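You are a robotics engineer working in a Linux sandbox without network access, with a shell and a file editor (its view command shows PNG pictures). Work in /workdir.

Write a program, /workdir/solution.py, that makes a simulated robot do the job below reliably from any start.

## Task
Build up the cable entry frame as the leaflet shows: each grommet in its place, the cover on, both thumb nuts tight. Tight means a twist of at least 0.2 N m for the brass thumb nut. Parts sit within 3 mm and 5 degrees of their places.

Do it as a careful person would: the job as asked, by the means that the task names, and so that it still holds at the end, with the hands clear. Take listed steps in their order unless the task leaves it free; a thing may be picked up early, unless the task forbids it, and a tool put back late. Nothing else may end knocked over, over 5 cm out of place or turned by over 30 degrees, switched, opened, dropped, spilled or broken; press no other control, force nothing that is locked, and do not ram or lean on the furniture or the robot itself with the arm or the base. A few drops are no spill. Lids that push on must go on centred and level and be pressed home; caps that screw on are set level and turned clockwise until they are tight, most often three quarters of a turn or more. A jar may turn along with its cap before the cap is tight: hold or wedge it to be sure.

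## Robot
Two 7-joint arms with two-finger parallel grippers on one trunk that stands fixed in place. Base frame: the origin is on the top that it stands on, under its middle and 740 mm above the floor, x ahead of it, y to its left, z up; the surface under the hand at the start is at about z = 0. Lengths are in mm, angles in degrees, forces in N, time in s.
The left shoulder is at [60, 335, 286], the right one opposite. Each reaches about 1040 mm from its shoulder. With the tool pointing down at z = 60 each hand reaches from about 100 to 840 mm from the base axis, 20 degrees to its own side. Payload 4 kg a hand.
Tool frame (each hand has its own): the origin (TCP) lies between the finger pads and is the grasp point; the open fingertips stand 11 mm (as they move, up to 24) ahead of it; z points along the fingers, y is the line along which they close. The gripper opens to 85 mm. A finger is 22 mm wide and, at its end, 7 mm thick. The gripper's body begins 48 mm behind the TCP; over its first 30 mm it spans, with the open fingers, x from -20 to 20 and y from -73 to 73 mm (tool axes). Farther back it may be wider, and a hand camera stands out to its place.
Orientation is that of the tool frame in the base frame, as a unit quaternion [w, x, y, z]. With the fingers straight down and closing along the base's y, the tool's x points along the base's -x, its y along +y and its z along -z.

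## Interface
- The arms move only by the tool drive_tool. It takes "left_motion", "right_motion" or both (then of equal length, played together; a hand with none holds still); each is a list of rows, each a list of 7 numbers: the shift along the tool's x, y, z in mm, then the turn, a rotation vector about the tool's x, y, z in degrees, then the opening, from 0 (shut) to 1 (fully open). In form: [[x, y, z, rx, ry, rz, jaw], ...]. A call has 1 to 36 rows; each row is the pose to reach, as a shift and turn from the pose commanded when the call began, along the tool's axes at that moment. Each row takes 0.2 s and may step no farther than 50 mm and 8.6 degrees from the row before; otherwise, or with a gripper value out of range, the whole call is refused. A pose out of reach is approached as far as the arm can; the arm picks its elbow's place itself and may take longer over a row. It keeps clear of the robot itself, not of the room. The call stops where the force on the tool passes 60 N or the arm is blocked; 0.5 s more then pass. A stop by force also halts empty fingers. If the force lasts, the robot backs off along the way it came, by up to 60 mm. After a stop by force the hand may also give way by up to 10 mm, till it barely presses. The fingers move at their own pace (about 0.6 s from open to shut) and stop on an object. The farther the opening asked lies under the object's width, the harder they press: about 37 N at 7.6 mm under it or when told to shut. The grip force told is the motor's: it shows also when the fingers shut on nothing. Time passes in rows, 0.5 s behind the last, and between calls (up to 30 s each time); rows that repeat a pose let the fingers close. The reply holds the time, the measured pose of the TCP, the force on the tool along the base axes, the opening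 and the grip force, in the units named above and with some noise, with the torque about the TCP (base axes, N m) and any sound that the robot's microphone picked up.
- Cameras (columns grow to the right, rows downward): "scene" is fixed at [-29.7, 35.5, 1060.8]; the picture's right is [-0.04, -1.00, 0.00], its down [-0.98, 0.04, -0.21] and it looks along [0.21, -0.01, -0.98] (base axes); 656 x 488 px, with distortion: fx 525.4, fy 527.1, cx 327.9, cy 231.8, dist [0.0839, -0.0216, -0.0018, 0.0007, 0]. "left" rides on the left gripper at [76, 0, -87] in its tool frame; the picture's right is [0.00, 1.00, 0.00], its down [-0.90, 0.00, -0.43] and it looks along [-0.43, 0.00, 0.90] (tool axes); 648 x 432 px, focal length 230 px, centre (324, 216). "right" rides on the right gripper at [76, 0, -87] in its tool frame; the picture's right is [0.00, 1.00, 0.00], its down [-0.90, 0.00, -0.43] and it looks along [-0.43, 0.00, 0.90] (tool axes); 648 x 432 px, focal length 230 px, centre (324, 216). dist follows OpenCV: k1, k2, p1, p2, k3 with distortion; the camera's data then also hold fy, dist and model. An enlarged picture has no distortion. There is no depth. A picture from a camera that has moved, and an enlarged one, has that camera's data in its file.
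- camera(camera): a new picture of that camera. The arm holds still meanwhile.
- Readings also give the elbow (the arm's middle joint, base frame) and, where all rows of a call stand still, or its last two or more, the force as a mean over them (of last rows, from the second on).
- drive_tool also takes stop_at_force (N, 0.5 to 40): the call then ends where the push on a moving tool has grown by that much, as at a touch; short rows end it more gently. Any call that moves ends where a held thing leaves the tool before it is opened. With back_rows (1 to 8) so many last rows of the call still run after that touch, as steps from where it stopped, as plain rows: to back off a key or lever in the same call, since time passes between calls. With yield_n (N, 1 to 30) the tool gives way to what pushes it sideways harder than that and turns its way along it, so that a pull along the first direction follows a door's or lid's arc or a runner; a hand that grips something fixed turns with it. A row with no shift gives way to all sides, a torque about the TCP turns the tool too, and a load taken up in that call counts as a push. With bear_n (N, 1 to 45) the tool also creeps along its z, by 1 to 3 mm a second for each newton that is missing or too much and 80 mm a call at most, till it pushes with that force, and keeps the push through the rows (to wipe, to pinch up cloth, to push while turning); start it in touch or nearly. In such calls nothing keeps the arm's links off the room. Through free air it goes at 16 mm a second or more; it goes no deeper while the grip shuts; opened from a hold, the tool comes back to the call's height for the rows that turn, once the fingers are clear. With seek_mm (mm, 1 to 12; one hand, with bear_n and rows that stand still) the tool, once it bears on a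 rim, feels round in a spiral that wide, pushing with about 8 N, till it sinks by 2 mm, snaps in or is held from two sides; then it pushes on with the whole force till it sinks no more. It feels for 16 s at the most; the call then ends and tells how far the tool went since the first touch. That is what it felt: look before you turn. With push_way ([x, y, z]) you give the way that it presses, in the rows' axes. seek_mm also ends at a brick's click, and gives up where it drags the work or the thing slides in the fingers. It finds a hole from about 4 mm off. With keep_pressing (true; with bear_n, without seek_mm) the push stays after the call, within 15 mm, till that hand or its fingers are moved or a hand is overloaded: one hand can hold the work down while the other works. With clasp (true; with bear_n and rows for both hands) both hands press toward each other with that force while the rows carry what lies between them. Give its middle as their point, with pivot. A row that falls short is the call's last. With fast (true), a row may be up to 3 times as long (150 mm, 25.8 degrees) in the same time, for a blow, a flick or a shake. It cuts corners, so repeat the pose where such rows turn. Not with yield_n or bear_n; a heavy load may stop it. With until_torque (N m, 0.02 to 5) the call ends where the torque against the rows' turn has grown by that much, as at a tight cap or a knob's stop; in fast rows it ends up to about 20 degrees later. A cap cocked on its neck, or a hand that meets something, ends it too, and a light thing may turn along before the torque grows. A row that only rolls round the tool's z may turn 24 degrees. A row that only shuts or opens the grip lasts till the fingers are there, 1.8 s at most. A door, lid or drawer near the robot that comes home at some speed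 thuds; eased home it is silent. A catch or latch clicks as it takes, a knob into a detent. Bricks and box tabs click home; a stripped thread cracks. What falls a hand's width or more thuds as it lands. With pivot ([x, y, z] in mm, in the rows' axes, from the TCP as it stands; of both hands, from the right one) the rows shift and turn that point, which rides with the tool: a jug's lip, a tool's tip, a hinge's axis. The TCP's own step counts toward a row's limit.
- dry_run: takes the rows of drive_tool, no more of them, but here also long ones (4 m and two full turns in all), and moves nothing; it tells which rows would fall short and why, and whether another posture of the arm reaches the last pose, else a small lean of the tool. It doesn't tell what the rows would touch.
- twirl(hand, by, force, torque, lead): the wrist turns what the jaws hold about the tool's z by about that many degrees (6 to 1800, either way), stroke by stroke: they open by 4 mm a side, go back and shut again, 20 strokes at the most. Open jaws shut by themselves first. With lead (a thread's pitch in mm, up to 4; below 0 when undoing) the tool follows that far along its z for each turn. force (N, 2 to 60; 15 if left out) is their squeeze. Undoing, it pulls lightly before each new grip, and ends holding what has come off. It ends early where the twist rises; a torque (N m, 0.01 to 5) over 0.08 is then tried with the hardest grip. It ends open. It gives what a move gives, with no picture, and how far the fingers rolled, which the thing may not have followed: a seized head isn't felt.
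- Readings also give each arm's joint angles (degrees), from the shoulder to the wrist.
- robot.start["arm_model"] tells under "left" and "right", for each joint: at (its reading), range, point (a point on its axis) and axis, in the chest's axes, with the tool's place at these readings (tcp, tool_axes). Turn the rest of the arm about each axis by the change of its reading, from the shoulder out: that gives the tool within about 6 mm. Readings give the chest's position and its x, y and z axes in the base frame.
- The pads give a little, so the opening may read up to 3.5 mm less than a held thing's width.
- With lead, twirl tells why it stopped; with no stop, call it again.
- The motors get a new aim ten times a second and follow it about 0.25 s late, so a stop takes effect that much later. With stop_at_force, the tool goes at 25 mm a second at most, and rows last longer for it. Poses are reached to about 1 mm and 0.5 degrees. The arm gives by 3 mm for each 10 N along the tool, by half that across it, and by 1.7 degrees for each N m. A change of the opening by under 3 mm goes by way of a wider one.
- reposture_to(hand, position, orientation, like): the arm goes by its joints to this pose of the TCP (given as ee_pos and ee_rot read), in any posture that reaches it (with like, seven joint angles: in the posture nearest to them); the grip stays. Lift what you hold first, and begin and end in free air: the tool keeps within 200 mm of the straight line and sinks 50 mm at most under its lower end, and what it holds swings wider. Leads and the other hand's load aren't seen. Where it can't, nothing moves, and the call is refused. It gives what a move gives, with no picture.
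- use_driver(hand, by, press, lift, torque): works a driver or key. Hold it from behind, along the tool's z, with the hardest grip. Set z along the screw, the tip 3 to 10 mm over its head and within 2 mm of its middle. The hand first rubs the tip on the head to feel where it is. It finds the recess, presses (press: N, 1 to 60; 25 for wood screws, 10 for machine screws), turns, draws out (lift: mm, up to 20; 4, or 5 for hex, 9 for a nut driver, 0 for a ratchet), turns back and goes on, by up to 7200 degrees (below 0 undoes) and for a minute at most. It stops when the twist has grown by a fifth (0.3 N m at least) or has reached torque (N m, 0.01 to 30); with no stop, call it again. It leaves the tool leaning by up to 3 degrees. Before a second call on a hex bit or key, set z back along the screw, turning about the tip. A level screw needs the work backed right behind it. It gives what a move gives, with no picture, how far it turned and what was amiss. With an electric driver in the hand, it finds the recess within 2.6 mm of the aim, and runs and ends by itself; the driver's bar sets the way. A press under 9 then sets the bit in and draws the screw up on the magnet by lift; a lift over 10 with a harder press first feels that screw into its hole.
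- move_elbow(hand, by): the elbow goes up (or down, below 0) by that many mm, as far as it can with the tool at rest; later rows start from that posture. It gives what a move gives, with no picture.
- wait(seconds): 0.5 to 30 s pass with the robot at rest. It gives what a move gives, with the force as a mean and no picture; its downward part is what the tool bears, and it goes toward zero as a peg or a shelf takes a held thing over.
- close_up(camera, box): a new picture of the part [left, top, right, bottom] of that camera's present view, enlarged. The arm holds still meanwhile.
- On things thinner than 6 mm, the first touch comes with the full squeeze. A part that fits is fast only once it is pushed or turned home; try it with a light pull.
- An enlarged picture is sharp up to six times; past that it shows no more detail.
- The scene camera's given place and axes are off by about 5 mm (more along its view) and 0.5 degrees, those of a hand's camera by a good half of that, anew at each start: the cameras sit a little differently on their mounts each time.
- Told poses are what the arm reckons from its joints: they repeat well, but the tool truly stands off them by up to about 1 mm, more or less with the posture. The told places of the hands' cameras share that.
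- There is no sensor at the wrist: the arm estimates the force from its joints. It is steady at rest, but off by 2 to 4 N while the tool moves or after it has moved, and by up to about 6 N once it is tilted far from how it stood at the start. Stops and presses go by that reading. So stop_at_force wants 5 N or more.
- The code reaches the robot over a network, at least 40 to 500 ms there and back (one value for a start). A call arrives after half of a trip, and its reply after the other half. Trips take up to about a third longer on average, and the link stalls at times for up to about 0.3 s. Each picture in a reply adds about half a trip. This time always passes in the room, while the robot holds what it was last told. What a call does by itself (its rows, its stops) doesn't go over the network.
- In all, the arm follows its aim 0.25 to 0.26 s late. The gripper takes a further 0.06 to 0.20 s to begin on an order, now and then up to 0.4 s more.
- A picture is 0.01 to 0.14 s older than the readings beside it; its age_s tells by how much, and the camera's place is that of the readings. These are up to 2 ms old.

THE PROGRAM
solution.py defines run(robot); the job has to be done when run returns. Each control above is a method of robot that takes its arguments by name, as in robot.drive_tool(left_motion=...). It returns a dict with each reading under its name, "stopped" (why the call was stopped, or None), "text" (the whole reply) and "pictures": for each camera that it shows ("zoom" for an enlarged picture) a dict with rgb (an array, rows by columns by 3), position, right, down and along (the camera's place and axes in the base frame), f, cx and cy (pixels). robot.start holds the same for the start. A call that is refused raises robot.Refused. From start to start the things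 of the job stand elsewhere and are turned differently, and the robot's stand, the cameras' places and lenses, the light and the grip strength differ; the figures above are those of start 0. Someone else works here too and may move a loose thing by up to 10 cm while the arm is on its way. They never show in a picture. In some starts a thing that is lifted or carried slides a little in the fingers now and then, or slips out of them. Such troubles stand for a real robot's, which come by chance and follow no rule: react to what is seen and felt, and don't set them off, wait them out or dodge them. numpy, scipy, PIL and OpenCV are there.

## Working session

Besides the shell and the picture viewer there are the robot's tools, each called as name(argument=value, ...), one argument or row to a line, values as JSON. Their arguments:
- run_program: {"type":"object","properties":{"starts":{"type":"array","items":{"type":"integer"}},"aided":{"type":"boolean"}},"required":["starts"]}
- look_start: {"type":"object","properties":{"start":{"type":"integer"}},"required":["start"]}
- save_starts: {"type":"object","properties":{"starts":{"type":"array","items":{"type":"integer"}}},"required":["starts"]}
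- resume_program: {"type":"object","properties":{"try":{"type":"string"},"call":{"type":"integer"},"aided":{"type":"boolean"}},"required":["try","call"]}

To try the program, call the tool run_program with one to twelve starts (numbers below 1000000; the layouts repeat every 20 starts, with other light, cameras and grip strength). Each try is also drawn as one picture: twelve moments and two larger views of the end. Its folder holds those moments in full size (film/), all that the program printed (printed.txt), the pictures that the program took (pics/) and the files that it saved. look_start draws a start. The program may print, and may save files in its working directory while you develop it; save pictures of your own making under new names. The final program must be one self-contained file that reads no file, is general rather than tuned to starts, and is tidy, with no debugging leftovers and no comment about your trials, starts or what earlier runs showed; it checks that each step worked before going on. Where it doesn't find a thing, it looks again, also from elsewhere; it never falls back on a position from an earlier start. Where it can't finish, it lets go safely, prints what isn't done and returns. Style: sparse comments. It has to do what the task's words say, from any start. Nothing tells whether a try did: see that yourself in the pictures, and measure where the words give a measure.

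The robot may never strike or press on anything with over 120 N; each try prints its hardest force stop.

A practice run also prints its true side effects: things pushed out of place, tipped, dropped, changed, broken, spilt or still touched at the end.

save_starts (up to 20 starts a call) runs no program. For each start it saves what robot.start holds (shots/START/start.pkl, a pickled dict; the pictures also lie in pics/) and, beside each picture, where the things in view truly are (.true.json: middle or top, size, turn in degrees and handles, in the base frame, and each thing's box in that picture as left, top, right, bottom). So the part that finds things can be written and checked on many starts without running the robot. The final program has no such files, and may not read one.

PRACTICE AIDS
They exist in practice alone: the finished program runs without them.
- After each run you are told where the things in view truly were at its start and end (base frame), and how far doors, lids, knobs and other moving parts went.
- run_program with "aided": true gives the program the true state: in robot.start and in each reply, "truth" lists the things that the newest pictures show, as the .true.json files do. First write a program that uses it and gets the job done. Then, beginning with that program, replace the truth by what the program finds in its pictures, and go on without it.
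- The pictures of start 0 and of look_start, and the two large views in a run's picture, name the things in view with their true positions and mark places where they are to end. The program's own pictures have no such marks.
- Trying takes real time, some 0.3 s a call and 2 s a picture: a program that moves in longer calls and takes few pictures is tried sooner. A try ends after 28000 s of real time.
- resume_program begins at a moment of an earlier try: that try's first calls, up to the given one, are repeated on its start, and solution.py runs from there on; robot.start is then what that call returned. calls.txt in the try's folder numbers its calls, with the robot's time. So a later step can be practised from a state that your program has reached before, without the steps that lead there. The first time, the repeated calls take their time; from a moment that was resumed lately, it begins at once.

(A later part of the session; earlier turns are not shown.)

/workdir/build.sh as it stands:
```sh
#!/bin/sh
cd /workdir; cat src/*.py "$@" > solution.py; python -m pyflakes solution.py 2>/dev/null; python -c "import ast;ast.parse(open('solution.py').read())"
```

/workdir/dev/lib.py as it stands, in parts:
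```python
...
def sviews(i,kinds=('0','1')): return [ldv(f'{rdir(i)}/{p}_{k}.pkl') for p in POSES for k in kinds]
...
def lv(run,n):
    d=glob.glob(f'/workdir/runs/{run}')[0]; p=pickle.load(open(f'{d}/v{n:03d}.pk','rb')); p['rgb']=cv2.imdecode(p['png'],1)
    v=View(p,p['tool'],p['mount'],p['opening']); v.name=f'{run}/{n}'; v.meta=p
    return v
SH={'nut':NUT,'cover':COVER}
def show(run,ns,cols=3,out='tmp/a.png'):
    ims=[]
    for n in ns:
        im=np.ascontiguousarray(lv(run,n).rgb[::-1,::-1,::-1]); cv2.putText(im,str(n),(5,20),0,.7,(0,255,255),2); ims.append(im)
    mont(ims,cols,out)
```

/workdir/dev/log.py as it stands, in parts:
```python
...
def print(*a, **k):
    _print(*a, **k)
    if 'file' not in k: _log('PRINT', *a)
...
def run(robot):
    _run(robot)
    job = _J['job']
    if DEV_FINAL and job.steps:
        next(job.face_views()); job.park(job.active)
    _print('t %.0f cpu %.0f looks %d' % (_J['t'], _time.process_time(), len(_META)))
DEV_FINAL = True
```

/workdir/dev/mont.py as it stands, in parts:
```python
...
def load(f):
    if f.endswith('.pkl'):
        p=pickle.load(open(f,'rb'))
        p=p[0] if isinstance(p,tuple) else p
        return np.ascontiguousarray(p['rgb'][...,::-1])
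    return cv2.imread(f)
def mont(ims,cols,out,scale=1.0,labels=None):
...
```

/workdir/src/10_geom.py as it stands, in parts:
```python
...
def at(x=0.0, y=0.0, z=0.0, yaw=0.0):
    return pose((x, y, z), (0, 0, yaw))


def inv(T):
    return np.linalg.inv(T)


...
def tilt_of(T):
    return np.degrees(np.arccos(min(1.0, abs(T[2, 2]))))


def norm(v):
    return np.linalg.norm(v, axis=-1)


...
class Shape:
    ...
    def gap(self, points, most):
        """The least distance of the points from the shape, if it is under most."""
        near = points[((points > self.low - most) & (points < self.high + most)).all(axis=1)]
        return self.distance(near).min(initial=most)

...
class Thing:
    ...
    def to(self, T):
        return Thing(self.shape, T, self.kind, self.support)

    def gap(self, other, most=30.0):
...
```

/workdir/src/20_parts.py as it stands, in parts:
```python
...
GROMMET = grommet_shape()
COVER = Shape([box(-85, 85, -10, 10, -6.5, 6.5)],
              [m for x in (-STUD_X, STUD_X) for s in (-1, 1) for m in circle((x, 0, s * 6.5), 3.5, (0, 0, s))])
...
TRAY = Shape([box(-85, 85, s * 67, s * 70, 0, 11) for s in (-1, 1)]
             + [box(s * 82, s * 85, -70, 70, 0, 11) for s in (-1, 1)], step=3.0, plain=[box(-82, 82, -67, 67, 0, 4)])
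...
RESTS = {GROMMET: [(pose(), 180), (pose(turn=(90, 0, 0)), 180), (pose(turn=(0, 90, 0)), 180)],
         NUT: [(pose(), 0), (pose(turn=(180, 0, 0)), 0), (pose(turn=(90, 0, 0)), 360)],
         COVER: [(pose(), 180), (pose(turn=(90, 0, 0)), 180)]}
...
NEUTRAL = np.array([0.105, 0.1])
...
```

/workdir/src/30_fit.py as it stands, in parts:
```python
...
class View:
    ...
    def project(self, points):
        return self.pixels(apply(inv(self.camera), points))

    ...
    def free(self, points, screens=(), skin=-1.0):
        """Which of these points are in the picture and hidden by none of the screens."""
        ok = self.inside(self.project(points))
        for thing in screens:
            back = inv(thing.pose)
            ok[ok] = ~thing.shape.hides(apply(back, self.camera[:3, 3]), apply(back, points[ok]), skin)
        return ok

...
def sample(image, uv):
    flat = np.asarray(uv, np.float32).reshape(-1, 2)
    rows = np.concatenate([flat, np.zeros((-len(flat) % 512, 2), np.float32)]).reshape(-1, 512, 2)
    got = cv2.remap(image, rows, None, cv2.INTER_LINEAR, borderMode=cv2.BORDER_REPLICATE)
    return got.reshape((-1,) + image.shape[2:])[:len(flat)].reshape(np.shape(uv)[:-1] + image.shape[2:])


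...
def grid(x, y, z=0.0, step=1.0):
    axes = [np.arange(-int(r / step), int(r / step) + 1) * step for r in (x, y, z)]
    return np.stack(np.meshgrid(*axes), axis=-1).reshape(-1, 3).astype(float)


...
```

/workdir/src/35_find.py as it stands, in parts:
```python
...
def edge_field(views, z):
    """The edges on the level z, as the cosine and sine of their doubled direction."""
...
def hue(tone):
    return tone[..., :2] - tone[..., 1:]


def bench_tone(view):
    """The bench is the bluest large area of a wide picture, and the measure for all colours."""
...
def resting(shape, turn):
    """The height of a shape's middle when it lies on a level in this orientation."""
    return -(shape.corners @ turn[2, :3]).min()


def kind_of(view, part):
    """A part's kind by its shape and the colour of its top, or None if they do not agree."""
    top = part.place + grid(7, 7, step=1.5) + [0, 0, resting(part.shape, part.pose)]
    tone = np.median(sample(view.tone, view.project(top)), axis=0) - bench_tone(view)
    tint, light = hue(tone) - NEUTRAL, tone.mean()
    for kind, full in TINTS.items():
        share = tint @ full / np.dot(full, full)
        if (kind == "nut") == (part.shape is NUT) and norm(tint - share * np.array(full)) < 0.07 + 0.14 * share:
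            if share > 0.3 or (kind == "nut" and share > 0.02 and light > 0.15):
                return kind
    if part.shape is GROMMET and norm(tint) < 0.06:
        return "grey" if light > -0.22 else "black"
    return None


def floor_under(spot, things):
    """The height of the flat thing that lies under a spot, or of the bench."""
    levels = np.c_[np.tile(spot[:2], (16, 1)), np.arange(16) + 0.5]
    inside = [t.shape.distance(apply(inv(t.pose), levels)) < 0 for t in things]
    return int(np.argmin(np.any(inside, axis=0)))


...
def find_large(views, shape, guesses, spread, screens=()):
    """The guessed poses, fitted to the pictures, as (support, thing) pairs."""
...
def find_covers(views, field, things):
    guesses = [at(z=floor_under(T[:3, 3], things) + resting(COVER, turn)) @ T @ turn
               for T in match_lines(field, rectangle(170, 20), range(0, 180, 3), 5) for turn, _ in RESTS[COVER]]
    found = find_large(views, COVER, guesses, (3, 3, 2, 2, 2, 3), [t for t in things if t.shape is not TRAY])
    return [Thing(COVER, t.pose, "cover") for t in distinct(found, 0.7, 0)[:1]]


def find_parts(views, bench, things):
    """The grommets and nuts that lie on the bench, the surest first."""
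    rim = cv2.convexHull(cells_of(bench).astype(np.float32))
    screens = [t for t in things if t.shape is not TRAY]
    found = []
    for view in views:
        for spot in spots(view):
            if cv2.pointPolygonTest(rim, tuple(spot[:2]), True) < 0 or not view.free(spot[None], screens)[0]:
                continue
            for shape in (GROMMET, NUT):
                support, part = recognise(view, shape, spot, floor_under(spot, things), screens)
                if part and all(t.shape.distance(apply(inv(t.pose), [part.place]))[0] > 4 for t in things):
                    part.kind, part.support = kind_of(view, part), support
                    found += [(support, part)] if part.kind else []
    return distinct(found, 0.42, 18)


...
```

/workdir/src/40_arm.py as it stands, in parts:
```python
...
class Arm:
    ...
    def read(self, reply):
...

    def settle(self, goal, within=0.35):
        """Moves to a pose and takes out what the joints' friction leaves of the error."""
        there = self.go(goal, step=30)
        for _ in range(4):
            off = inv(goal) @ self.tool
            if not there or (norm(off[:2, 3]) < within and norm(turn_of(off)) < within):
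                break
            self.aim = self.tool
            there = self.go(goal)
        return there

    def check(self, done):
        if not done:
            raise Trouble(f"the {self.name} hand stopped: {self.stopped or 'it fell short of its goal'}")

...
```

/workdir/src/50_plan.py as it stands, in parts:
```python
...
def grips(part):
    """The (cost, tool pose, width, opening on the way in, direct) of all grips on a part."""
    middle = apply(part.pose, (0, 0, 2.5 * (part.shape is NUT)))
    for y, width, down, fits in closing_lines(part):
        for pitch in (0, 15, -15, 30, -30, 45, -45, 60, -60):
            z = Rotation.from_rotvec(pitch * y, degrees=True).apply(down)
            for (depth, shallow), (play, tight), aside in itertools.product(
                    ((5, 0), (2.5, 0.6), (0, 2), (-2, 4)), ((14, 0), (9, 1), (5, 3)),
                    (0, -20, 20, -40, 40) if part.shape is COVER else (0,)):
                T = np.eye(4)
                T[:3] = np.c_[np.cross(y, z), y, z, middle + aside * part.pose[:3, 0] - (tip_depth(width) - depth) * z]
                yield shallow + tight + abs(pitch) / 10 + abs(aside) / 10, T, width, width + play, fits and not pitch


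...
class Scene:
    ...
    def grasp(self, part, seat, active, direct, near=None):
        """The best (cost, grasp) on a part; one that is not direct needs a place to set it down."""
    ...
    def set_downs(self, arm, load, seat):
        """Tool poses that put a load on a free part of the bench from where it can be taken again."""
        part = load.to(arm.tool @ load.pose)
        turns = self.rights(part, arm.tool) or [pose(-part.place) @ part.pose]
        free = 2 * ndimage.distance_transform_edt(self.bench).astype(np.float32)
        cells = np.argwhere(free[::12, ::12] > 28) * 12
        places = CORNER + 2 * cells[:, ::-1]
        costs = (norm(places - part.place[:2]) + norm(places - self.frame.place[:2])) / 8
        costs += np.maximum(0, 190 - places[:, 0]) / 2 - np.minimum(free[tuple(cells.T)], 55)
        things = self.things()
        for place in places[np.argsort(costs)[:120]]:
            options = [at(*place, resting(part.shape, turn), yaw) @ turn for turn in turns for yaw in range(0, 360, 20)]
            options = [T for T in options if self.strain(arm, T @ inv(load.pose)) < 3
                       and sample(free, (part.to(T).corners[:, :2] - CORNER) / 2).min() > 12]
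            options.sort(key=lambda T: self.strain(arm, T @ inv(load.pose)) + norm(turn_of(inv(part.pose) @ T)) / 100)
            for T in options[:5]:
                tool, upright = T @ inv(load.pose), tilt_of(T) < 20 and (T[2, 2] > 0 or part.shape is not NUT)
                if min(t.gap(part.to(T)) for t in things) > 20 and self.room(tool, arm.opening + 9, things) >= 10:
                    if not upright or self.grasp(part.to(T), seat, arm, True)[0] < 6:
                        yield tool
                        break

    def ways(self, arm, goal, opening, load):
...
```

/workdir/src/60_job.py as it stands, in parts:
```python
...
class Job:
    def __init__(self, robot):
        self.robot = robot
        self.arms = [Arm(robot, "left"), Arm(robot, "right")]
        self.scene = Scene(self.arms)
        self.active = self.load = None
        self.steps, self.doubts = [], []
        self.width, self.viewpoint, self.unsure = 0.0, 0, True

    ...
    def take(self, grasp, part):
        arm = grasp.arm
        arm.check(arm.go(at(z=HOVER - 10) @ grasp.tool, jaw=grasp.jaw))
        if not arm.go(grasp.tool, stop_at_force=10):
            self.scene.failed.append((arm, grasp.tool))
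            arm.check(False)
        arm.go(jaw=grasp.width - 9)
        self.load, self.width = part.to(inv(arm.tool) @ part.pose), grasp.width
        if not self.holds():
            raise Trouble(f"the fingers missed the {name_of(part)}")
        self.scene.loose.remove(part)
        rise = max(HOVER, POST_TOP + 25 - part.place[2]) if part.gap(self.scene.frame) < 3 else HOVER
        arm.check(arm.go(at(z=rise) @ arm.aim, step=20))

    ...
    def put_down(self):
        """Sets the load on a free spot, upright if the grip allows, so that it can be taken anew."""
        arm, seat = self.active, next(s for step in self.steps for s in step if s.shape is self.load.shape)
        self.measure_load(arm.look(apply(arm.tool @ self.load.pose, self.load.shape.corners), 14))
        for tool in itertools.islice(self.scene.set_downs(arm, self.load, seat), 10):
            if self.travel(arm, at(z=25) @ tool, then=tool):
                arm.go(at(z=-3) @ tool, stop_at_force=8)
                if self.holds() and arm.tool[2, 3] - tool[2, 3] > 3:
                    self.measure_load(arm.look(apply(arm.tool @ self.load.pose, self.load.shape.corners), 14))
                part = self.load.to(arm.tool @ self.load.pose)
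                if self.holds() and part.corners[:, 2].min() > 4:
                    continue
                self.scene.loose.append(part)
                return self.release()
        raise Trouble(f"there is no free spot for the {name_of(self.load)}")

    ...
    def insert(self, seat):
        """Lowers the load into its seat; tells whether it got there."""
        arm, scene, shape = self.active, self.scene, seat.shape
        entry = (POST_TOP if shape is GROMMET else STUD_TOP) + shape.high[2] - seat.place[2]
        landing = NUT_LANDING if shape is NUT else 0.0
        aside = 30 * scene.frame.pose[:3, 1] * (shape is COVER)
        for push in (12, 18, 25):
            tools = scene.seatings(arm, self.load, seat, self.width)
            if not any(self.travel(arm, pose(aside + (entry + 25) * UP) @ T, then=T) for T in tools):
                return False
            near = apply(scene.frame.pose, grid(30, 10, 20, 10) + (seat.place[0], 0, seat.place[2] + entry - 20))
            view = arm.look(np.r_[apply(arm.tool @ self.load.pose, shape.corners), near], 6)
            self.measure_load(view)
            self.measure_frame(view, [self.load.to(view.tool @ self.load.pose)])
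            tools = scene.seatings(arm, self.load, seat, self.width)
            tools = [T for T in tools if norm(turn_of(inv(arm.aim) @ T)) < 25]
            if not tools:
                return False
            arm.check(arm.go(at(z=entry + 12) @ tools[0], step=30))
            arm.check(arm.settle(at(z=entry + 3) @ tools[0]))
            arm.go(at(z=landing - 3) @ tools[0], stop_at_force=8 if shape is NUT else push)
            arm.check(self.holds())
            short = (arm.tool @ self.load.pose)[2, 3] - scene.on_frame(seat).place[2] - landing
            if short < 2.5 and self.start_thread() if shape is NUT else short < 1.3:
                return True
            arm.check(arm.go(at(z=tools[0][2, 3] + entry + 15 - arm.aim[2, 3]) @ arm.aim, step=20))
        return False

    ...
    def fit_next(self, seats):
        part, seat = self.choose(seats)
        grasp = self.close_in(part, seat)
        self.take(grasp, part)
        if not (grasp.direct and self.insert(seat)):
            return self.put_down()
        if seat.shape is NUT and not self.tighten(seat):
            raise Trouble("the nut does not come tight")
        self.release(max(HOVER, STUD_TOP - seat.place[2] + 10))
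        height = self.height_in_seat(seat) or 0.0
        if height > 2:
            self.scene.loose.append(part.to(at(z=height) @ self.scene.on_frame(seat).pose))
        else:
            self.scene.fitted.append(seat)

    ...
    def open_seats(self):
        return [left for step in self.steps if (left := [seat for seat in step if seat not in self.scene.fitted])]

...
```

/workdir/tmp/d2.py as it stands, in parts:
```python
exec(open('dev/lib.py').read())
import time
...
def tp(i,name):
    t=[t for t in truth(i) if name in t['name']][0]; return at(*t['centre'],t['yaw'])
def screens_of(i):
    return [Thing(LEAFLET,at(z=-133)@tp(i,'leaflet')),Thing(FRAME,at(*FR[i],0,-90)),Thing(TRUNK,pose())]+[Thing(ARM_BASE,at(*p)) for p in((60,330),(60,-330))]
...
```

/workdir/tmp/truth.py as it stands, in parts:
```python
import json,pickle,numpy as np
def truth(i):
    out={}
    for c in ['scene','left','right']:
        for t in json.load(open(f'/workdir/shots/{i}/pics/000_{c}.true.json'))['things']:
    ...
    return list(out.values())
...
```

```bash
cd /workdir && cat > tmp/s1.py <<'E'
exec(open('dev/lib.py').read())
import os
ims=[]
for run,ns in (('012_start0',[12,72,59,64]),('012_start3',[12,len(glob.glob('runs/012_start3/v*.pk'))-1])):
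    for n in ns:
        im=np.ascontiguousarray(lv(run,n).rgb[::-1,::-1,::-1]); cv2.putText(im,f'{run} {n}',(5,20),0,.7,(0,255,255),2); ims.append(im)
mont(ims,2,'tmp/a.png')
E
python tmp/s1.py; cat dev/mont.py; cat tmp/d2.py | head -30
```

```text
import sys,pickle,cv2,numpy as np,os
def load(f):
    if f.endswith('.pkl'):
        p=pickle.load(open(f,'rb'))
        p=p[0] if isinstance(p,tuple) else p
        return np.ascontiguousarray(p['rgb'][...,::-1])
    return cv2.imread(f)
def mont(ims,cols,out,scale=1.0,labels=None):
    h=max(i.shape[0] for i in ims); w=max(i.shape[1] for i in ims)
    rows=(len(ims)+cols-1)//cols
    M=np.zeros((rows*h,cols*w,3),np.uint8)
    for k,i in enumerate(ims):
        i=i.copy()
        if labels: cv2.putText(i,labels[k],(4,16),0,0.55,(0,255,255),2)
        M[k//cols*h:k//cols*h+i.shape[0],k%cols*w:k%cols*w+i.shape[1]]=i
    if scale!=1: M=cv2.resize(M,None,fx=scale,fy=scale,interpolation=cv2.INTER_AREA if scale<1 else cv2.INTER_CUBIC)
    cv2.imwrite(out,M)
if __name__=='__main__':
    out,cols,scale,rot=sys.argv[1],int(sys.argv[2]),float(sys.argv[3]),int(sys.argv[4])
    fs=sys.argv[5:]
    ims=[load(f) for f in fs]
    if rot: ims=[np.ascontiguousarray(i[::-1,::-1]) for i in ims]
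    mont(ims,cols,out,scale,[os.path.basename(f)[:-4] for f in fs])
exec(open('dev/lib.py').read())
import time
FR={0:(310,90),1:(310,-110),2:(310,90),3:(310,-10),4:(310,90),5:(310,-60),6:(260,40),7:(260,-10),8:(310,40),9:(260,40),10:(260,90),11:(310,190),12:(260,40),13:(310,90),14:(260,-110),15:(310,40),16:(210,-10),17:(310,-110),18:(310,-60),19:(310,-60)}
def tp(i,name):
    t=[t for t in truth(i) if name in t['name']][0]; return at(*t['centre'],t['yaw'])
def screens_of(i):
    return [Thing(LEAFLET,at(z=-133)@tp(i,'leaflet')),Thing(FRAME,at(*FR[i],0,-90)),Thing(TRUNK,pose())]+[Thing(ARM_BASE,at(*p)) for p in((60,330),(60,-330))]
if __name__=='__main__':
  for i in range(int(sys.argv[1]), int(sys.argv[2])):
    vs = sviews(i); T = [t for t in truth(i) if 'grommet' in t['name'] or 'nut' in t['name']]; t0 = time.time()
    best = {k: (0,0) for k in range(len(T))}; false = []
    for v in vs:
        c = spots(v)
        if not c: continue
        ok = v.free(np.array([p for _,p in c]), screens_of(i)+[Thing(COVER,tp(i,'cover')@at(z=3))])
        for (s, p),o in zip(c,ok):
            if not o or p[0]>FR[i][0]+400 or p[0]<10: continue
            m = [(k,np.hypot(*(t['centre'][:2] - p[:2]))) for k, t in enumerate(T) if np.hypot(*(t['centre'][:2] - p[:2])) < 14]
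            if m: best[m[0][0]] = max(best[m[0][0]], (s,m[0][1]))
            else: false.append(s)
    w = sorted(best, key=lambda k: best[k])[:3]
    print(i, ' '.join(f"{T[k]['name'][:5]} {best[k][0]:.2f}" for k in w),'maxoff %.1f'%max(b[1] for b in best.values()), '| false>', [int((np.array(false) > t).sum()) for t in (.08,.1,.12, .15, .2)], '%.1f' % (time.time() - t0))
```

View /workdir/tmp/a.png

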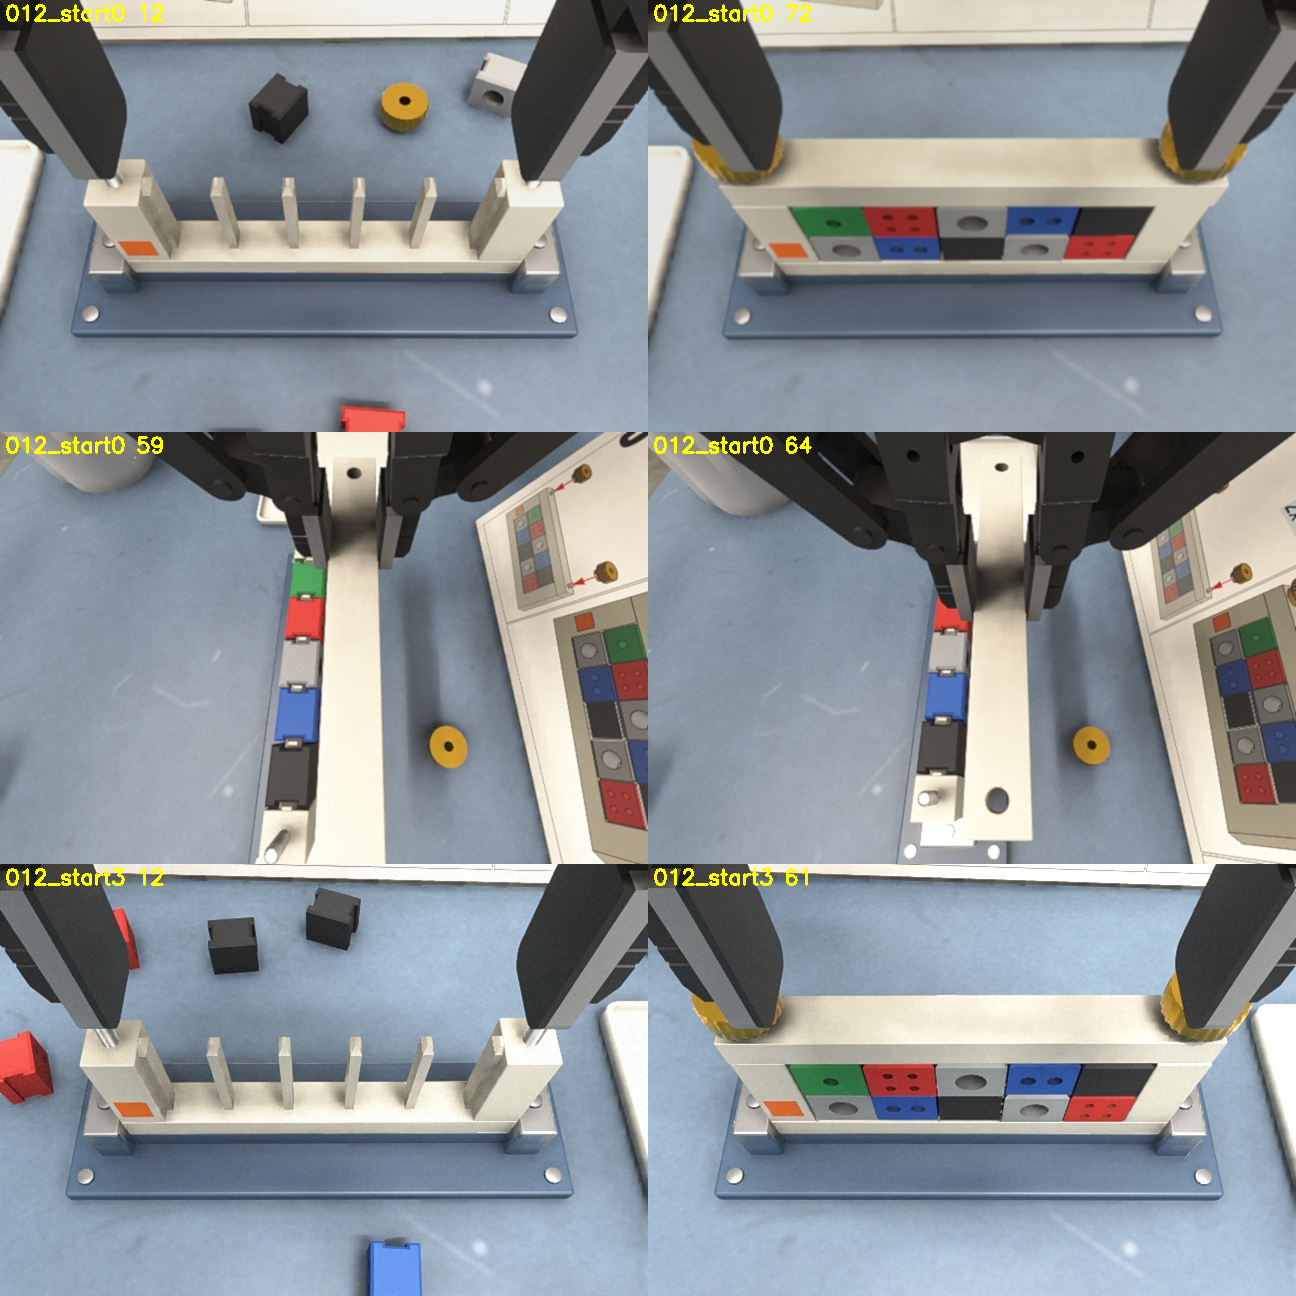

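```bash
cd /workdir && sed -n '74,95p;275,311p' runs/012_start12/log.txt | cut -c1-190; grep -c "" runs/012_start0/calls.txt; ls -la --time-style=full-iso runs/012_start0/v000.pk runs/012_start0/v072.pk runs/012_start3/v000.pk runs/012_start7/v000.pk runs/012_start12/v000.pk
```

```text
  93.3    26 > insert (<grey [-52.    0.   43.5] yaw0.0 z[0.0, 0.0, 1.0] s1.00>)
  98.2    26   = follow left 17 [[260.4  90.6 137.1] h89.8 [-0.2 -0. ]] err[ 0.2 -0.6 -0.4] F[-0.3 -0.1  1.2] o19.9 q7 55.5   
  98.2    26   look 15 left f680
  98.2    27   = in_hand 0.99
  98.2    27   = measure_load [ 0.1  0.  22.3] lean [0.2 0. ]
  98.2    27     frame fit 0.91 < [259.6  39.6   0.2] yaw-90.2 z[0.0, 0.0, 1.0] s1.00>
  98.2    27   = measure_frame < [259.6  39.6   0.2] yaw-90.2 z[0.0, 0.0, 1.0] s1.00>
 100.4    27   = follow left 2 [[260.1  91.9 124.3] h90.4 [-0.1  0.4]] err[ 0.3  0.1 -0.2] F[-0.4 -0.2  1.2] o19.9 q7 57.6   
 101.8    27   = follow left 2 [[259.2  91.7 116.2] h90.3 [0.  0.3]] err[-0.6 -0.1  0.7] F[0.  0.1 1.2] o19.9 q7 58.6   
 103.1    27   = follow left 2 [[260.6  92.  114.9] h89.8 [-0.1 -0.1]] err[ 0.8  0.2 -0.6] F[-0.2 -0.7  0.7] o19.9 q7 58.6   
 104.4    27   = follow left 2 [[259.3  91.4 116. ] h89.8 [-0.   0.5]] err[-0.5 -0.4  0.5] F[ 0.6 -0.6  0.5] o19.9 q7 59.0   
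 105.7    27   = follow left 2 [[260.   91.8 115.3] h90.3 [-0.1  0.4]] err[ 0.2 -0.  -0.2] F[-0.9 -0.2  0.7] o19.9 q7 58.8   
 109.0    27   = follow left 3 [[259.7  91.6  66.6] h90.3 [-0.1 -0.1]] err[-0.1 -0.2  3.6] F[-0.1 -0.9  2.5] o19.9 q7 65.5 FAILED stopped in row 3 (left hand): the force on the tool changed 
 109.0    27   = insert True
 109.0    27 > release (65.30)
 110.5    27   = follow left 2 [[259.7  91.7  66.6] h90.3 [-0.1 -0.1]] err[0.  0.1 0. ] F[ 0.2 -0.1  1.7] o28.8 q7 65.5   
 112.2    27   = follow left 4 [[259.7  91.9 132.5] h90.3 [-0.2  0. ]] err[0.  0.3 0.6] F[-0.2  0.3 -0.4] o28.8 q7 55.5   
 112.2    27   look 16 left f1013
 112.2    27     frame fit 0.93 < [259.4  39.7   0.2] yaw-90.3 z[0.0, 0.0, 1.0] s1.00>
 112.2    27   = measure_frame < [259.4  39.7   0.2] yaw-90.3 z[0.0, 0.0, 1.0] s1.00>
 112.2    27   = height_in_seat 1.19
 112.2    27   = plan (0.01, <grasp left [[363.   96.9  31. ] h90.4 [ 0.2 -0.6]] w20 j34 direct=True>)
 296.1    35 > insert (<blue [26.   0.  66.5] yaw0.0 z[0.0, 0.0, 1.0] s1.00>)
 300.3    35   = follow left 14 [[259.8  13.3 133.9] h90.2 [-0.1 -0.2]] err[ 0.1 -0.3  0.4] F[-0.5  1.   1.1] o19.9 q7 29.9   
 300.3    35   look 33 left f662
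 300.3    35   = in_hand 1.00
 300.3    35   = measure_load [-0.1  0.  21.2] lean [-0.   0.1]
 300.3    35     frame fit 0.94 < [259.8  39.9  -0.2] yaw-90.2 z[-0.0, 0.0, 1.0] s1.00>
 300.3    35   = measure_frame < [259.8  39.9  -0.2] yaw-90.2 z[-0.0, 0.0, 1.0] s1.00>
 302.5    35   = follow left 2 [[259.5  13.5 123.7] h89.6 [-0.1 -0.2]] err[-0.2 -0.2  0.8] F[-0.3  0.3  1.5] o19.9 q7 30.1   
 303.8    35   = follow left 2 [[259.6  13.3 114.2] h89.6 [-0.1 -0.2]] err[-0.1 -0.4  0.3] F[-0.8  0.1  0.8] o19.9 q7 30.0   
 305.1    35   = follow left 2 [[259.6  13.6 114.1] h90.1 [0.1 0.2]] err[-0.1 -0.1  0.2] F[ 0.2 -0.7  0.5] o19.9 q7 30.2   
 306.5    35   = follow left 2 [[259.9  14.2 114. ] h89.6 [-0.1 -0.2]] err[0.2 0.5 0.1] F[-0.1 -1.4  1. ] o19.9 q7 30.1   
 307.8    35   = follow left 2 [[259.7  13.4 113.8] h90.2 [ 0.4 -0.2]] err[-0.  -0.3 -0.1] F[0.7 0.4 0.2] o19.9 q7 30.1   
 309.1    35   = follow left 2 [[259.4  14.2 113.6] h89.7 [-0.2  0.1]] err[-0.3  0.5 -0.3] F[ 0.8  0.  -0.1] o19.9 q7 30.0   
 311.6    35   = follow left 2 [[259.7  13.6  88.8] h89.7 [-0.2  0.1]] err[-0.  -0.1  4.4] F[0.1 0.  2. ] o19.9 q7 29.5 FAILED stopped in row 2 (left hand): the force on the tool changed by 
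 313.2    35   = follow left 3 [[260.3  13.4 125.5] h89.7 [-0.3  0.2]] err[ 0.6 -0.2 -0.4] F[-0.5 -0.7 -1.2] o19.9 q7 29.9   
 315.4    35   = follow left 4 [[260.2  13.8 135.6] h89.6 [0.1 0.1]] err[ 0.5  0.1 -0.3] F[-0.4  0.  -1. ] o19.9 q7 30.5   
 315.4    35   look 34 left f671
 315.4    35   = in_hand 1.00
 315.4    35   = measure_load [-0.1  0.  21.2] lean [-0.1 -0. ]
 315.4    35     frame fit 0.95 < [259.9  39.9  -0. ] yaw-90.2 z[-0.0, 0.0, 1.0] s1.00>
 315.4    35   = measure_frame < [259.9  39.9  -0. ] yaw-90.2 z[-0.0, 0.0, 1.0] s1.00>
 317.6    35   = follow left 2 [[259.3  13.4 123.8] h89.6 [-0.1 -0.2]] err[-0.5 -0.2  0.6] F[0.6 0.2 0.9] o19.9 q7 29.6   
 318.9    35   = follow left 2 [[259.6  14.1 113.9] h89.6 [-0.1 -0.2]] err[-0.2  0.5 -0.3] F[-0.1  0.3  1.4] o19.9 q7 29.5   
 320.2    35   = follow left 2 [[259.5  12.9 113.9] h90.2 [-0.1 -0.2]] err[-0.3 -0.7 -0.3] F[0.  0.3 0.8] o19.9 q7 29.0   
 321.5    35   = follow left 2 [[260.1  13.5 114.2] h89.7 [0.1 0.1]] err[ 0.3 -0.1  0. ] F[-0.4  0.3  0.1] o19.9 q7 30.1   
 322.9    35   = follow left 2 [[260.2  13.2 114.1] h89.6 [-0.1 -0.2]] err[ 0.4 -0.4 -0.1] F[-0.8  0.4 -0.2] o19.9 q7 29.5   
 324.1    35   = follow left 2 [[259.5  14.6 114.4] h89.6 [-0.1 -0.2]] err[-0.3  1.   0.2] F[-0.8 -0.3 -0.3] o19.9 q7 29.5   
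 326.4    35   = follow left 2 [[260.   13.5  88.5] h90.1 [-0.1 -0.1]] err[ 0.2 -0.1  3.8] F[-2.4  1.1 11.3] o19.9 q7 28.7   
 326.4    35   = insert True
 326.4    35 > release (45.00)
 328.4    35   = follow left 2 [[259.9  13.5  88.5] h90.1 [-0.1 -0.1]] err[-0.1  0.   0. ] F[-1.2 -0.5  1.7] o28.8 q7 28.7   
 330.1    35   = follow left 3 [[259.6  14.2 130. ] h90.1 [-0.1 -0.1]] err[-0.4  0.7 -3.5] F[ 0.2  0.3 -0.1] o28.8 q7 29.2   
 330.1    35   look 35 left f856
 330.1    35     frame fit 0.95 < [259.8  39.8   0.1] yaw-90.2 z[-0.0, 0.0, 1.0] s1.00>
 330.1    35   = measure_frame < [259.8  39.8   0.1] yaw-90.2 z[-0.0, 0.0, 1.0] s1.00>
 330.1    36   = height_in_seat 1.15
 330.1    36   = plan (19.37, <grasp left [[ 56.  232.2  28.9] h114.0 [ -0.3 -44.9]] w25 j39 direct=False>)
415
-rw-r--r-- 1 agent agent 371121 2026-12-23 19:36:07.498745995 +0000 runs/012_start0/v000.pk
-rw-r--r-- 1 agent agent 298764 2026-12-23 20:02:43.847997192 +0000 runs/012_start0/v072.pk
-rw-r--r-- 1 agent agent 407246 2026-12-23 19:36:08.974416340 +0000 runs/012_start12/v000.pk
-rw-r--r-- 1 agent agent 438197 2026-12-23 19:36:07.574852889 +0000 runs/012_start3/v000.pk
-rw-r--r-- 1 agent agent 436195 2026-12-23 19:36:08.020422708 +0000 runs/012_start7/v000.pk
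```

```bash
cd /workdir && python - <<'E'
import re
def sub(f,a,b):
    s=open(f).read(); assert s.count(a)==1,(f,a,s.count(a)); open(f,'w').write(s.replace(a,b))
sub('src/50_plan.py','''                yield shallow + tight + abs(pitch) / 10 + abs(aside) / 10, T, width, width + play, fits and not pitch
''','''                cost = shallow + tight + abs(pitch) / 10 + abs(aside) / 10
                yield cost, T, width, width + play, fits and not pitch and not aside
''')
sub('src/50_plan.py','''        things = self.things()
        for place in places[np.argsort(costs)[:120]]:''','''        things, awkward = self.things(), []
        for place in places[np.argsort(costs)[:120]]:''')
sub('src/50_plan.py','''                    if not upright or self.grasp(part.to(T), seat, arm, True)[0] < 6:
                        yield tool
                        break
''','''                    if not upright or len(awkward) > 20 or self.grasp(part.to(T), seat, arm, True)[0] < 6:
                        yield tool
                        break
                    awkward.append(tool)
        yield from awkward
''')
sub('src/60_job.py','''        arm, seat = self.active, next(s for step in self.steps for s in step if s.shape is self.load.shape)
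''','''        arm, seat = self.active, next(s for step in self.open_seats() for s in step if s.shape is self.load.shape)
''')
sub('src/60_job.py','''        for tool in itertools.islice(self.scene.set_downs(arm, self.load, seat), 10):''',
'''        for tool in itertools.chain(itertools.islice(self.scene.set_downs(arm, self.load, seat), 10), [self.source]):''')
sub('src/60_job.py','''        self.load, self.width = part.to(inv(arm.tool) @ part.pose), grasp.width
''','''        self.load, self.width, self.source = part.to(inv(arm.tool) @ part.pose), grasp.width, arm.tool
''')
sub('src/60_job.py','self.active = self.load = None','self.active = self.load = self.source = None')
sub('src/60_job.py','arm.check(arm.settle(at(z=entry + 3) @ tools[0]))','arm.check(arm.settle(at(z=entry + 3) @ tools[0], 0.8 if shape is GROMMET else 0.4))')
sub('src/60_job.py','else short < 1.3:','else short < 2.2:')
sub('src/60_job.py','if height > 2:','if height > 3.5:')
sub('src/40_arm.py','def settle(self, goal, within=0.35):','def settle(self, goal, within):')
sub('src/35_find.py','''    found = find_large(views, COVER, guesses, (3, 3, 2, 2, 2, 3), [t for t in things if t.shape is not TRAY])
    return''','''    screens = [t for t in things if t.shape is not TRAY]
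    found = [(support - 0.1 * (tilt_of(cover.pose) > 45), cover)
             for support, cover in find_large(views, COVER, guesses, (3, 3, 2, 2, 2, 3), screens)
             if all(t.gap(cover) > -2.5 for t in screens) and any(kind_of(view, cover) for view in views)]
    return''')
sub('src/35_find.py','''    tone = np.median(sample(view.tone, view.project(top)), axis=0) - bench_tone(view)
    tint, light = hue(tone) - NEUTRAL, tone.mean()
''','''    tone = np.median(sample(view.tone, view.project(top)), axis=0) - bench_tone(view)
    tint, light = hue(tone) - NEUTRAL, tone.mean()
    if part.shape is COVER:
        return "cover" if light > 0.1 and view.free(top).all() else None
''')
E
cat > tmp/d9.py <<'E'
exec(open('tmp/d2.py').read().split("\nif __name__")[0])
def allviews():
    for i in range(20): yield f'L{i}',i,sviews(i)
    for i in (0,3,7,12): yield f'012_{i}',i,[lv(f'012_start{i}',n) for n in range(4,12)]
for name,i,vs in list(allviews())[int(sys.argv[1])::2]:
    T=truth(i); field=edge_field(vs,9)
    things=screens_of(i)+[Thing(TRAY,at(*t['centre'][:2],0,t['yaw'])) for t in T if 'tray' in t['name']]
    guesses = [at(z=floor_under(G[:3, 3], things) + resting(COVER, turn)) @ G @ turn
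               for G in match_lines(field, rectangle(170, 20), range(0, 180, 3), 5) for turn, _ in RESTS[COVER]]
    screens = [t for t in things if t.shape is not TRAY]
    c=tp(i,'cover')[:3,3]; out=[]
    for s,cv in find_large(vs, COVER, guesses, (3, 3, 2, 2, 2, 3), screens):
        top = cv.place + grid(7, 7, step=1.5) + [0, 0, resting(cv.shape, cv.pose)]
        L=[(np.median(sample(v.tone, v.project(top)), axis=0) - bench_tone(v)).mean() for v in vs if v.free(top).all()]
        if s>.55: out.append('%s%.2f%s g%.0f L%.2f'%('*' if norm(cv.place-c)<12 else '',s,'S' if tilt_of(cv.pose)>45 else '',min(t.gap(cv) for t in screens),max(L+[-9])))
    f=find_covers(vs,field,things)
    print(name,[np.round(x.place-c,1) for x in f],' | '.join(out),flush=True)
E
export OMP_NUM_THREADS=1 OPENBLAS_NUM_THREADS=1; python tmp/d9.py 0 > tmp/o0 & python tmp/d9.py 1 > tmp/o1; wait; cat tmp/o0 tmp/o1
```

```text
L0 [array([ 0.4, -0.1, -0.6])] *0.96 g30 L0.56 | 0.57 g-1 L-0.21
L2 [array([ 0.3,  0.4, -0.3])] *0.78 g30 L0.57
L4 [array([-1.3,  0.5, -0.8])] *1.00 g30 L0.57 | 0.74 g-4 L-0.22 | 0.59S g0 L-0.20
L6 [array([ 0.7,  1.2, -1. ])] *0.97 g30 L0.54 | 0.60S g-0 L-0.05 | 0.60 g-0 L-0.06 | 0.58S g-1 L-0.05
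L8 [array([-0.6, -1.2, -0.4])] *0.94 g30 L0.35 | *0.63S g30 L0.36 | 0.75 g-4 L-0.13 | 0.59S g0 L-0.11 | 0.75 g-3 L-0.10 | 0.60S g1 L-0.09
L10 [array([ 1.5, -1.2, -2.1])] *0.92 g30 L0.61 | 0.71 g0 L-0.08 | 0.59S g-0 L-0.08
L12 [array([ 0.8,  2. , -1.6])] *1.00 g30 L0.51 | 0.67S g0 L-0.03
L14 [array([ 0.7,  0.7, -2. ])] *0.96 g30 L0.53 | 0.58 g30 L-0.92 | 0.57 g-1 L-0.09 | 0.80S g1 L-0.09 | 0.70 g30 L-1.14 | 0.59S g30 L-1.06 | 0.65 g30 L-0.07 | 0.76S g30 L-0.06
L16 [array([ 0.8,  1. , -0.7])] *0.97 g30 L0.52 | 0.67 g-1 L-0.06 | 0.72S g-0 L-0.05 | 0.65 g-1 L-0.17 | 0.61 g30 L0.61 | 0.66S g30 L0.59
L18 [array([-0.4, -0.2, -0.1])] *0.91 g30 L0.43 | *0.63S g30 L0.43 | 0.71 g-4 L-0.20 | 0.76S g0 L-0.17 | 0.68 g-4 L-0.19 | 0.74S g-1 L-0.17 | 0.78S g-0 L-0.18
012_0 [array([-0.2, -0.2, -0.2])] *0.98 g30 L0.56 | 0.59S g-6 L0.40
012_7 [array([ 0.5, -0.3, -0.9])] *0.84 g30 L0.48 | 0.60 g-1 L-0.10 | 0.58 g-1 L0.03 | 0.72S g0 L0.04
L1 [array([ 0.5,  0. , -1.2])] *0.92 g30 L0.50 | *0.56S g30 L0.50 | 0.67 g30 L-0.87 | 0.60 g30 L-1.05 | 0.58 g30 L-0.05 | 0.74S g30 L-0.05
L3 [array([-0.7,  1.9, -1.2])] *0.91 g30 L0.55 | 0.65S g0 L-0.08 | 0.57 g-5 L-0.17 | 0.62S g-0 L-0.14
L5 [array([-0.6, -0.1,  0.5])] *0.88 g30 L0.55 | *0.58S g30 L0.55 | 0.80 g-6 L0.46
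L7 [array([ 0.7, -0.3, -1.9])] *0.86 g30 L0.47 | 0.57 g-1 L-0.09 | 0.56 g-1 L0.02 | 0.69S g0 L0.03
L9 [array([ 0.8,  0.7, -1.6])] *0.99 g30 L0.52 | *0.65S g30 L0.52 | 0.64S g0 L-0.12 | 0.65S g0 L-0.10
L11 [array([ 0.6, -0.7,  1.1])] *0.89 g30 L0.44 | *0.64S g30 L0.44 | 1.00 g-6 L0.36 | 0.85 g-3 L-0.30 | 0.61S g0 L-0.27
L13 [array([ 0.6,  1. , -0.4])] *1.00 g30 L0.46 | *0.64S g30 L0.46
L15 [array([ 1.2, -0.6, -1.5])] *0.99 g30 L0.53 | *0.55S g30 L0.53 | 0.61S g0 L-0.10 | 0.63S g0 L-0.07
L17 [array([ 0.6,  0.1, -1.3])] *1.00 g30 L0.53 | 0.62 g30 L-1.32 | 0.61 g30 L-0.09 | 0.78S g30 L-0.09
L19 [array([ 0.6,  0.4, -1. ])] *0.83 g30 L0.49 | *0.61S g30 L0.49 | 0.60S g0 L-0.15
012_3 [array([-1.2,  2.4, -0.8])] *0.77 g30 L0.51 | *0.58S g30 L0.51 | 0.74S g1 L-0.08 | 0.65S g0 L-0.14
012_12 [array([ 0.8,  2. , -1.6])] *1.00 g30 L0.51 | 0.62S g0 L-0.02 | 0.56 g-2 L-0.06 | 0.63S g-0 L-0.05
```

```bash
cd /workdir && sed -i 's/light > 0.1 and view.free/light > 0.15 and view.free/; s/rectangle(170, 20), range(0, 180, 3), 5)/rectangle(170, 20), range(0, 180, 3), 7)/; s/distinct(found, 0.7, 0)\[:1\]/distinct(found, 0.65, 0)[:1]/' src/35_find.py && sed -i "s/_print('t %.0f cpu %.0f looks %d' % (_J\['t'\], _time.process_time(), len(_META)))/_print('t %.0f cpu %.0f looks %d mem %d' % (_J['t'], _time.process_time(), len(_META), __import__('resource').getrusage(0).ru_maxrss \/\/ 1024))/" dev/log.py && tail -3 dev/log.py; export OMP_NUM_THREADS=1 OPENBLAS_NUM_THREADS=1; python tmp/p1.py 0 10 > tmp/o0 2>&1 & python tmp/p1.py 10 20 > tmp/o1 2>&1; wait; cat tmp/o0 tmp/o1 | cut -c1-420; ./build.sh dev/log.py
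```

```text
        next(job.face_views()); job.park(job.active)
    _print('t %.0f cpu %.0f looks %d mem %d' % (_J['t'], _time.process_time(), len(_META), __import__('resource').getrusage(0).ru_maxrss // 1024))
DEV_FINAL = True
0 greL^330; bluL; blaL; redL; greL; redR^330; greR; greR; blaL^330; bluL; covL 18^260 STAGE[570. 321.] w20 j34 tilt30 ->[492. 412.]; covLv; nutL; nutL 5^163 | 3.5 s worst 1.4
1 greR^330; bluL^330; greL; redL; blaL; bluL; greL; blaR^330; greL^330; redR 8^330; covRv; nutR; nutL^330^330 | 2.4 s worst 0.4
2 greL^330; bluL; blaL; greL; redR^330; greL^330; blaL; redL; bluL; greL 16 STAGE[119. 227.] w25 j39 tilt30 ->[180. 148.]; greR^330; covR; nutR; nutR | 2.9 s worst 0.4
3 redL^330; bluL; blaL; greL; greR^330; blaR; bluR; redR; greR; greR 8; covL^330; nutR^330; nutR | 1.8 s worst 0.5
4 blaL^330; redL; greL; greL; bluR^330; greR; redR; bluL 17^330 STAGE[157. 448.] w25 j39 tilt30 ->[228. 460.]; bluL 14 STAGE[228. 460.] w25 j39 tilt15 ->[252. 484.]; bluL 3; greL 17 STAGE[207. 395.] w20 j34 tilt30 ->[180. 292.]; greR 4^330^330; blaR 17 STAGE[ 138. -261.] w25 j39 tilt45 ->[ 180. -164.]; blaL^330; covL 19 STAGE[491. 368.] w20 j34 tilt15 ->[396. 148.]^330; covL; nutL; nutL | 7.6 s worst 1.4
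5 greL^330; blaL; bluL; greL; redR^330; bluR; greR; redR; greR 4; blaR 16 STAGE[ 176. -297.] w25 j39 tilt30 ->[ 180. -188.]; blaL^330; covL; nutL; nutL 11^163 | 3.3 s worst 0.6
6 bluR^330; blaR; redR; greR; greR; greR; greR; redL^330; bluL 7; blaL 15 STAGE[312.  -7.] w25 j39 tilt0 ->[180. -20.]; blaL; covL; nutL; nutL | 3.4 s worst 0.6
7 bluL^330; blaL; greL; greR^330vv; redR; bluR; greR; redR; greR 13 STAGE[322. -50.] w25 j39 tilt0 ->[372. -20.]; greR; blaR 15 STAGE[187. 379.] w20 j34 tilt30 ->[300. 364.]; blaL 5^330; covL; nutL; nutL 4^161 | 6.7 s worst 1.3
8 redL^330; bluL; greR^330; blaR; greR; bluR; redR; greL^330; blaL; greL 4; covLv; nutL; nutL 3^330^330 | 2.8 s worst 0.7
9 bluL^330; greL; blaL; greR^330v; redR; blaR; greR; bluL 6^330; redL 18 STAGE[160. 358.] w20 j34 tilt30 ->[156. 148.]; redR^330; greL 18^330 STAGE[116. 440.] w25 j39 tilt45 ->[228. 412.]; greL 15 STAGE[228. 412.] w25 j39 tilt15 ->[252. 412.]; greL 14 STAGE[252. 412.] w25 j39 tilt15 ->[276. 436.]; greL 4; covL; nutL; nutL 5^163 | 7.1 s worst 1.0
10 greL^330; bluL; blaL; greL; redR^330; greR; blaR 4; redL 4^330; bluL 13^200; greL 17 STAGE[106. 235.] w25 j39 tilt30 ->[156. 196.]; greR^330; covL^330; nutL; nutL | 4.6 s worst 0.8
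11 greL^330; greL; blaL; redL; bluR 16^330 STAGE[177. 265.] w25 j39 tilt0 ->[228. 292.]; bluR; redR; greL^330; greL; bluL 16 STAGE[200. 386.] w20 j34 tilt30 ->[204. 316.]; bluR 5^330; blaR 17 STAGE[116. 245.] w25 j39 tilt45 ->[228.  76.]; blaR; covL^330; nutL; nutR^330 | 5.1 s worst 0.7
12 blaL^330; greL; bluL; greL; redL; bluL; greL; blaR^330; redR 15 STAGE[ 465. -273.] w25 j39 tilt30 ->[ 396. -164.]v; redR; greR 19 STAGE[ 49. 246.] w25 j34 tilt45 ->[132. 172.]; greR^260; covL^330; nutL; nutL 4^161 | 4.9 s worst 1.1
13 blaL^330; greL; bluL; redL; greL; greR^330; redL^330; blaL; greR 5^330; bluR 4; covL^330; nutL; nutL | 2.1 s worst 0.3
14 bluL^330; greL; blaL; redL; greR^330; greR; blaR; greR 4; bluR 16 STAGE[205. -98.] w25 j39 tilt15 ->[348. -92.]; bluR; redL 19^330 STAGE[ 111. -250.] w25 j39 tilt45 ->[ 348. -116.]; redL; covL; nutR^330; nutL 4^330 | 5.4 s worst 1.1
15 greL^330; redL; bluL; blaL; greR^330; blaR; redR 3; greR 4^330^330; greL 8^330; bluL 16 STAGE[194. 417.] w25 j39 tilt30 ->[180. 244.]; bluR 14^330 STAGE[180. 244.] w25 j39 tilt0 ->[180. 244.]v; bluR 3v; covL^330; nutL; nutL | 4.4 s worst 1.0
16 greL^330; bluL; redR^330v; greR^330^330; blaR 5; bluR; greL^330; greR 9^330; blaL 16^330 STAGE[115.  31.] w20 j34 tilt15 ->[300.  76.]; blaL; redL 15v STAGE[ 203. -395.] w25 j39 tilt30 ->[ 300. -380.]; redR 5^330; covR; nutR; nutR | 6.6 s worst 0.9
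17 blaL^330; redL; bluR^330; greR; greR; bluR; blaL^330v; greR^330; greR; redR; covL^330v; nutL 6^161; nutR 17^330 STAGE[ 185. -450.] w25 j39 tilt30 ->[ 180. -308.]; nutL 5^330^330 | 9.6 s worst 4.4
18 bluL^330; greL; greR^330; redR; blaR 4; bluL^330; greR 9^330^330; greR 14 STAGE[88. 82.] w20 j34 tilt15 ->[204.  28.]; greR; blaL 15^330^200; redL 15^330 STAGE[577. 107.] w20 j34 tilt15 ->[420. 100.]; redL; covLv; nutL; nutR^330 | 8.0 s worst 1.1
19 blaR^330; redR; greR; greR; bluL^330; redL; bluL 3; greR 17^330 STAGE[ 85. 200.] w20 j34 tilt30 ->[180. 100.]; greR; greR 17 STAGE[ 166. -358.] w25 j39 tilt30 ->[ 204. -260.]; greL^330; blaR 19^330 STAGE[ 294. -435.] w25 j39 tilt30 ->[ 372. -452.]; blaR; covR; nutR; nutL 16^330 STAGE[ 140. -248.] w25 j39 tilt15 ->[204. -68.]; nutL | 10.1 s worst 2.6
```

```bash
cd /workdir && sed -i 's/len(awkward) > 20/len(awkward) > 150/' src/50_plan.py; export OMP_NUM_THREADS=1 OPENBLAS_NUM_THREADS=1; (python tmp/p1.py 4 5; python tmp/p1.py 15 16) > tmp/o0 2>&1 & (python tmp/p1.py 9 10;python tmp/p1.py 19 20) > tmp/o1 2>&1; wait; cat tmp/o0 tmp/o1 | cut -c1-420; ./build.sh dev/log.py
```

```text
4 blaL^330; redL; greL; greL; bluR^330; greR; redR; bluL 17^330 STAGE[157. 448.] w25 j39 tilt30 ->[252. 484.]; bluL 3; greL 17 STAGE[207. 395.] w20 j34 tilt30 ->[180. 292.]; greR 4^330^330; blaR 17 STAGE[ 138. -261.] w25 j39 tilt45 ->[ 180. -164.]; blaL^330; covL 19 STAGE[491. 368.] w20 j34 tilt15 ->[396. 148.]^330; covL; nutL; nutL | 6.5 s worst 1.4
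15 greL^330; redL; bluL; blaL; greR^330; blaR; redR 3; greR 4^330^330; greL 8^330; bluL 16 STAGE[194. 417.] w25 j39 tilt30 ->[180. 244.]; bluR^330; covL^330; nutL; nutL | 3.9 s worst 1.0
9 bluL^330; greL; blaL; greR^330v; redR; blaR; greR; bluL 6^330; redL 18 STAGE[160. 358.] w20 j34 tilt30 ->[156. 148.]; redR^330; greL 18^330 STAGE[116. 440.] w25 j39 tilt45 ->[276. 436.]; greL 4; covL; nutL; nutL 5^163 | 6.1 s worst 1.5
19 blaR^330; redR; greR; greR; bluL^330; redL; bluL 3; greR 17^330 STAGE[ 85. 200.] w20 j34 tilt30 ->[180. 100.]; greR; greR 17 STAGE[ 166. -358.] w25 j39 tilt30 ->[ 204. -260.]; greL^330; blaR 19^330 STAGE[ 294. -435.] w25 j39 tilt30 ->[ 372. -452.]; blaR; covR; nutR; nutL 16^330 STAGE[ 140. -248.] w25 j39 tilt15 ->[204. -68.]; nutL | 9.5 s worst 2.5
```

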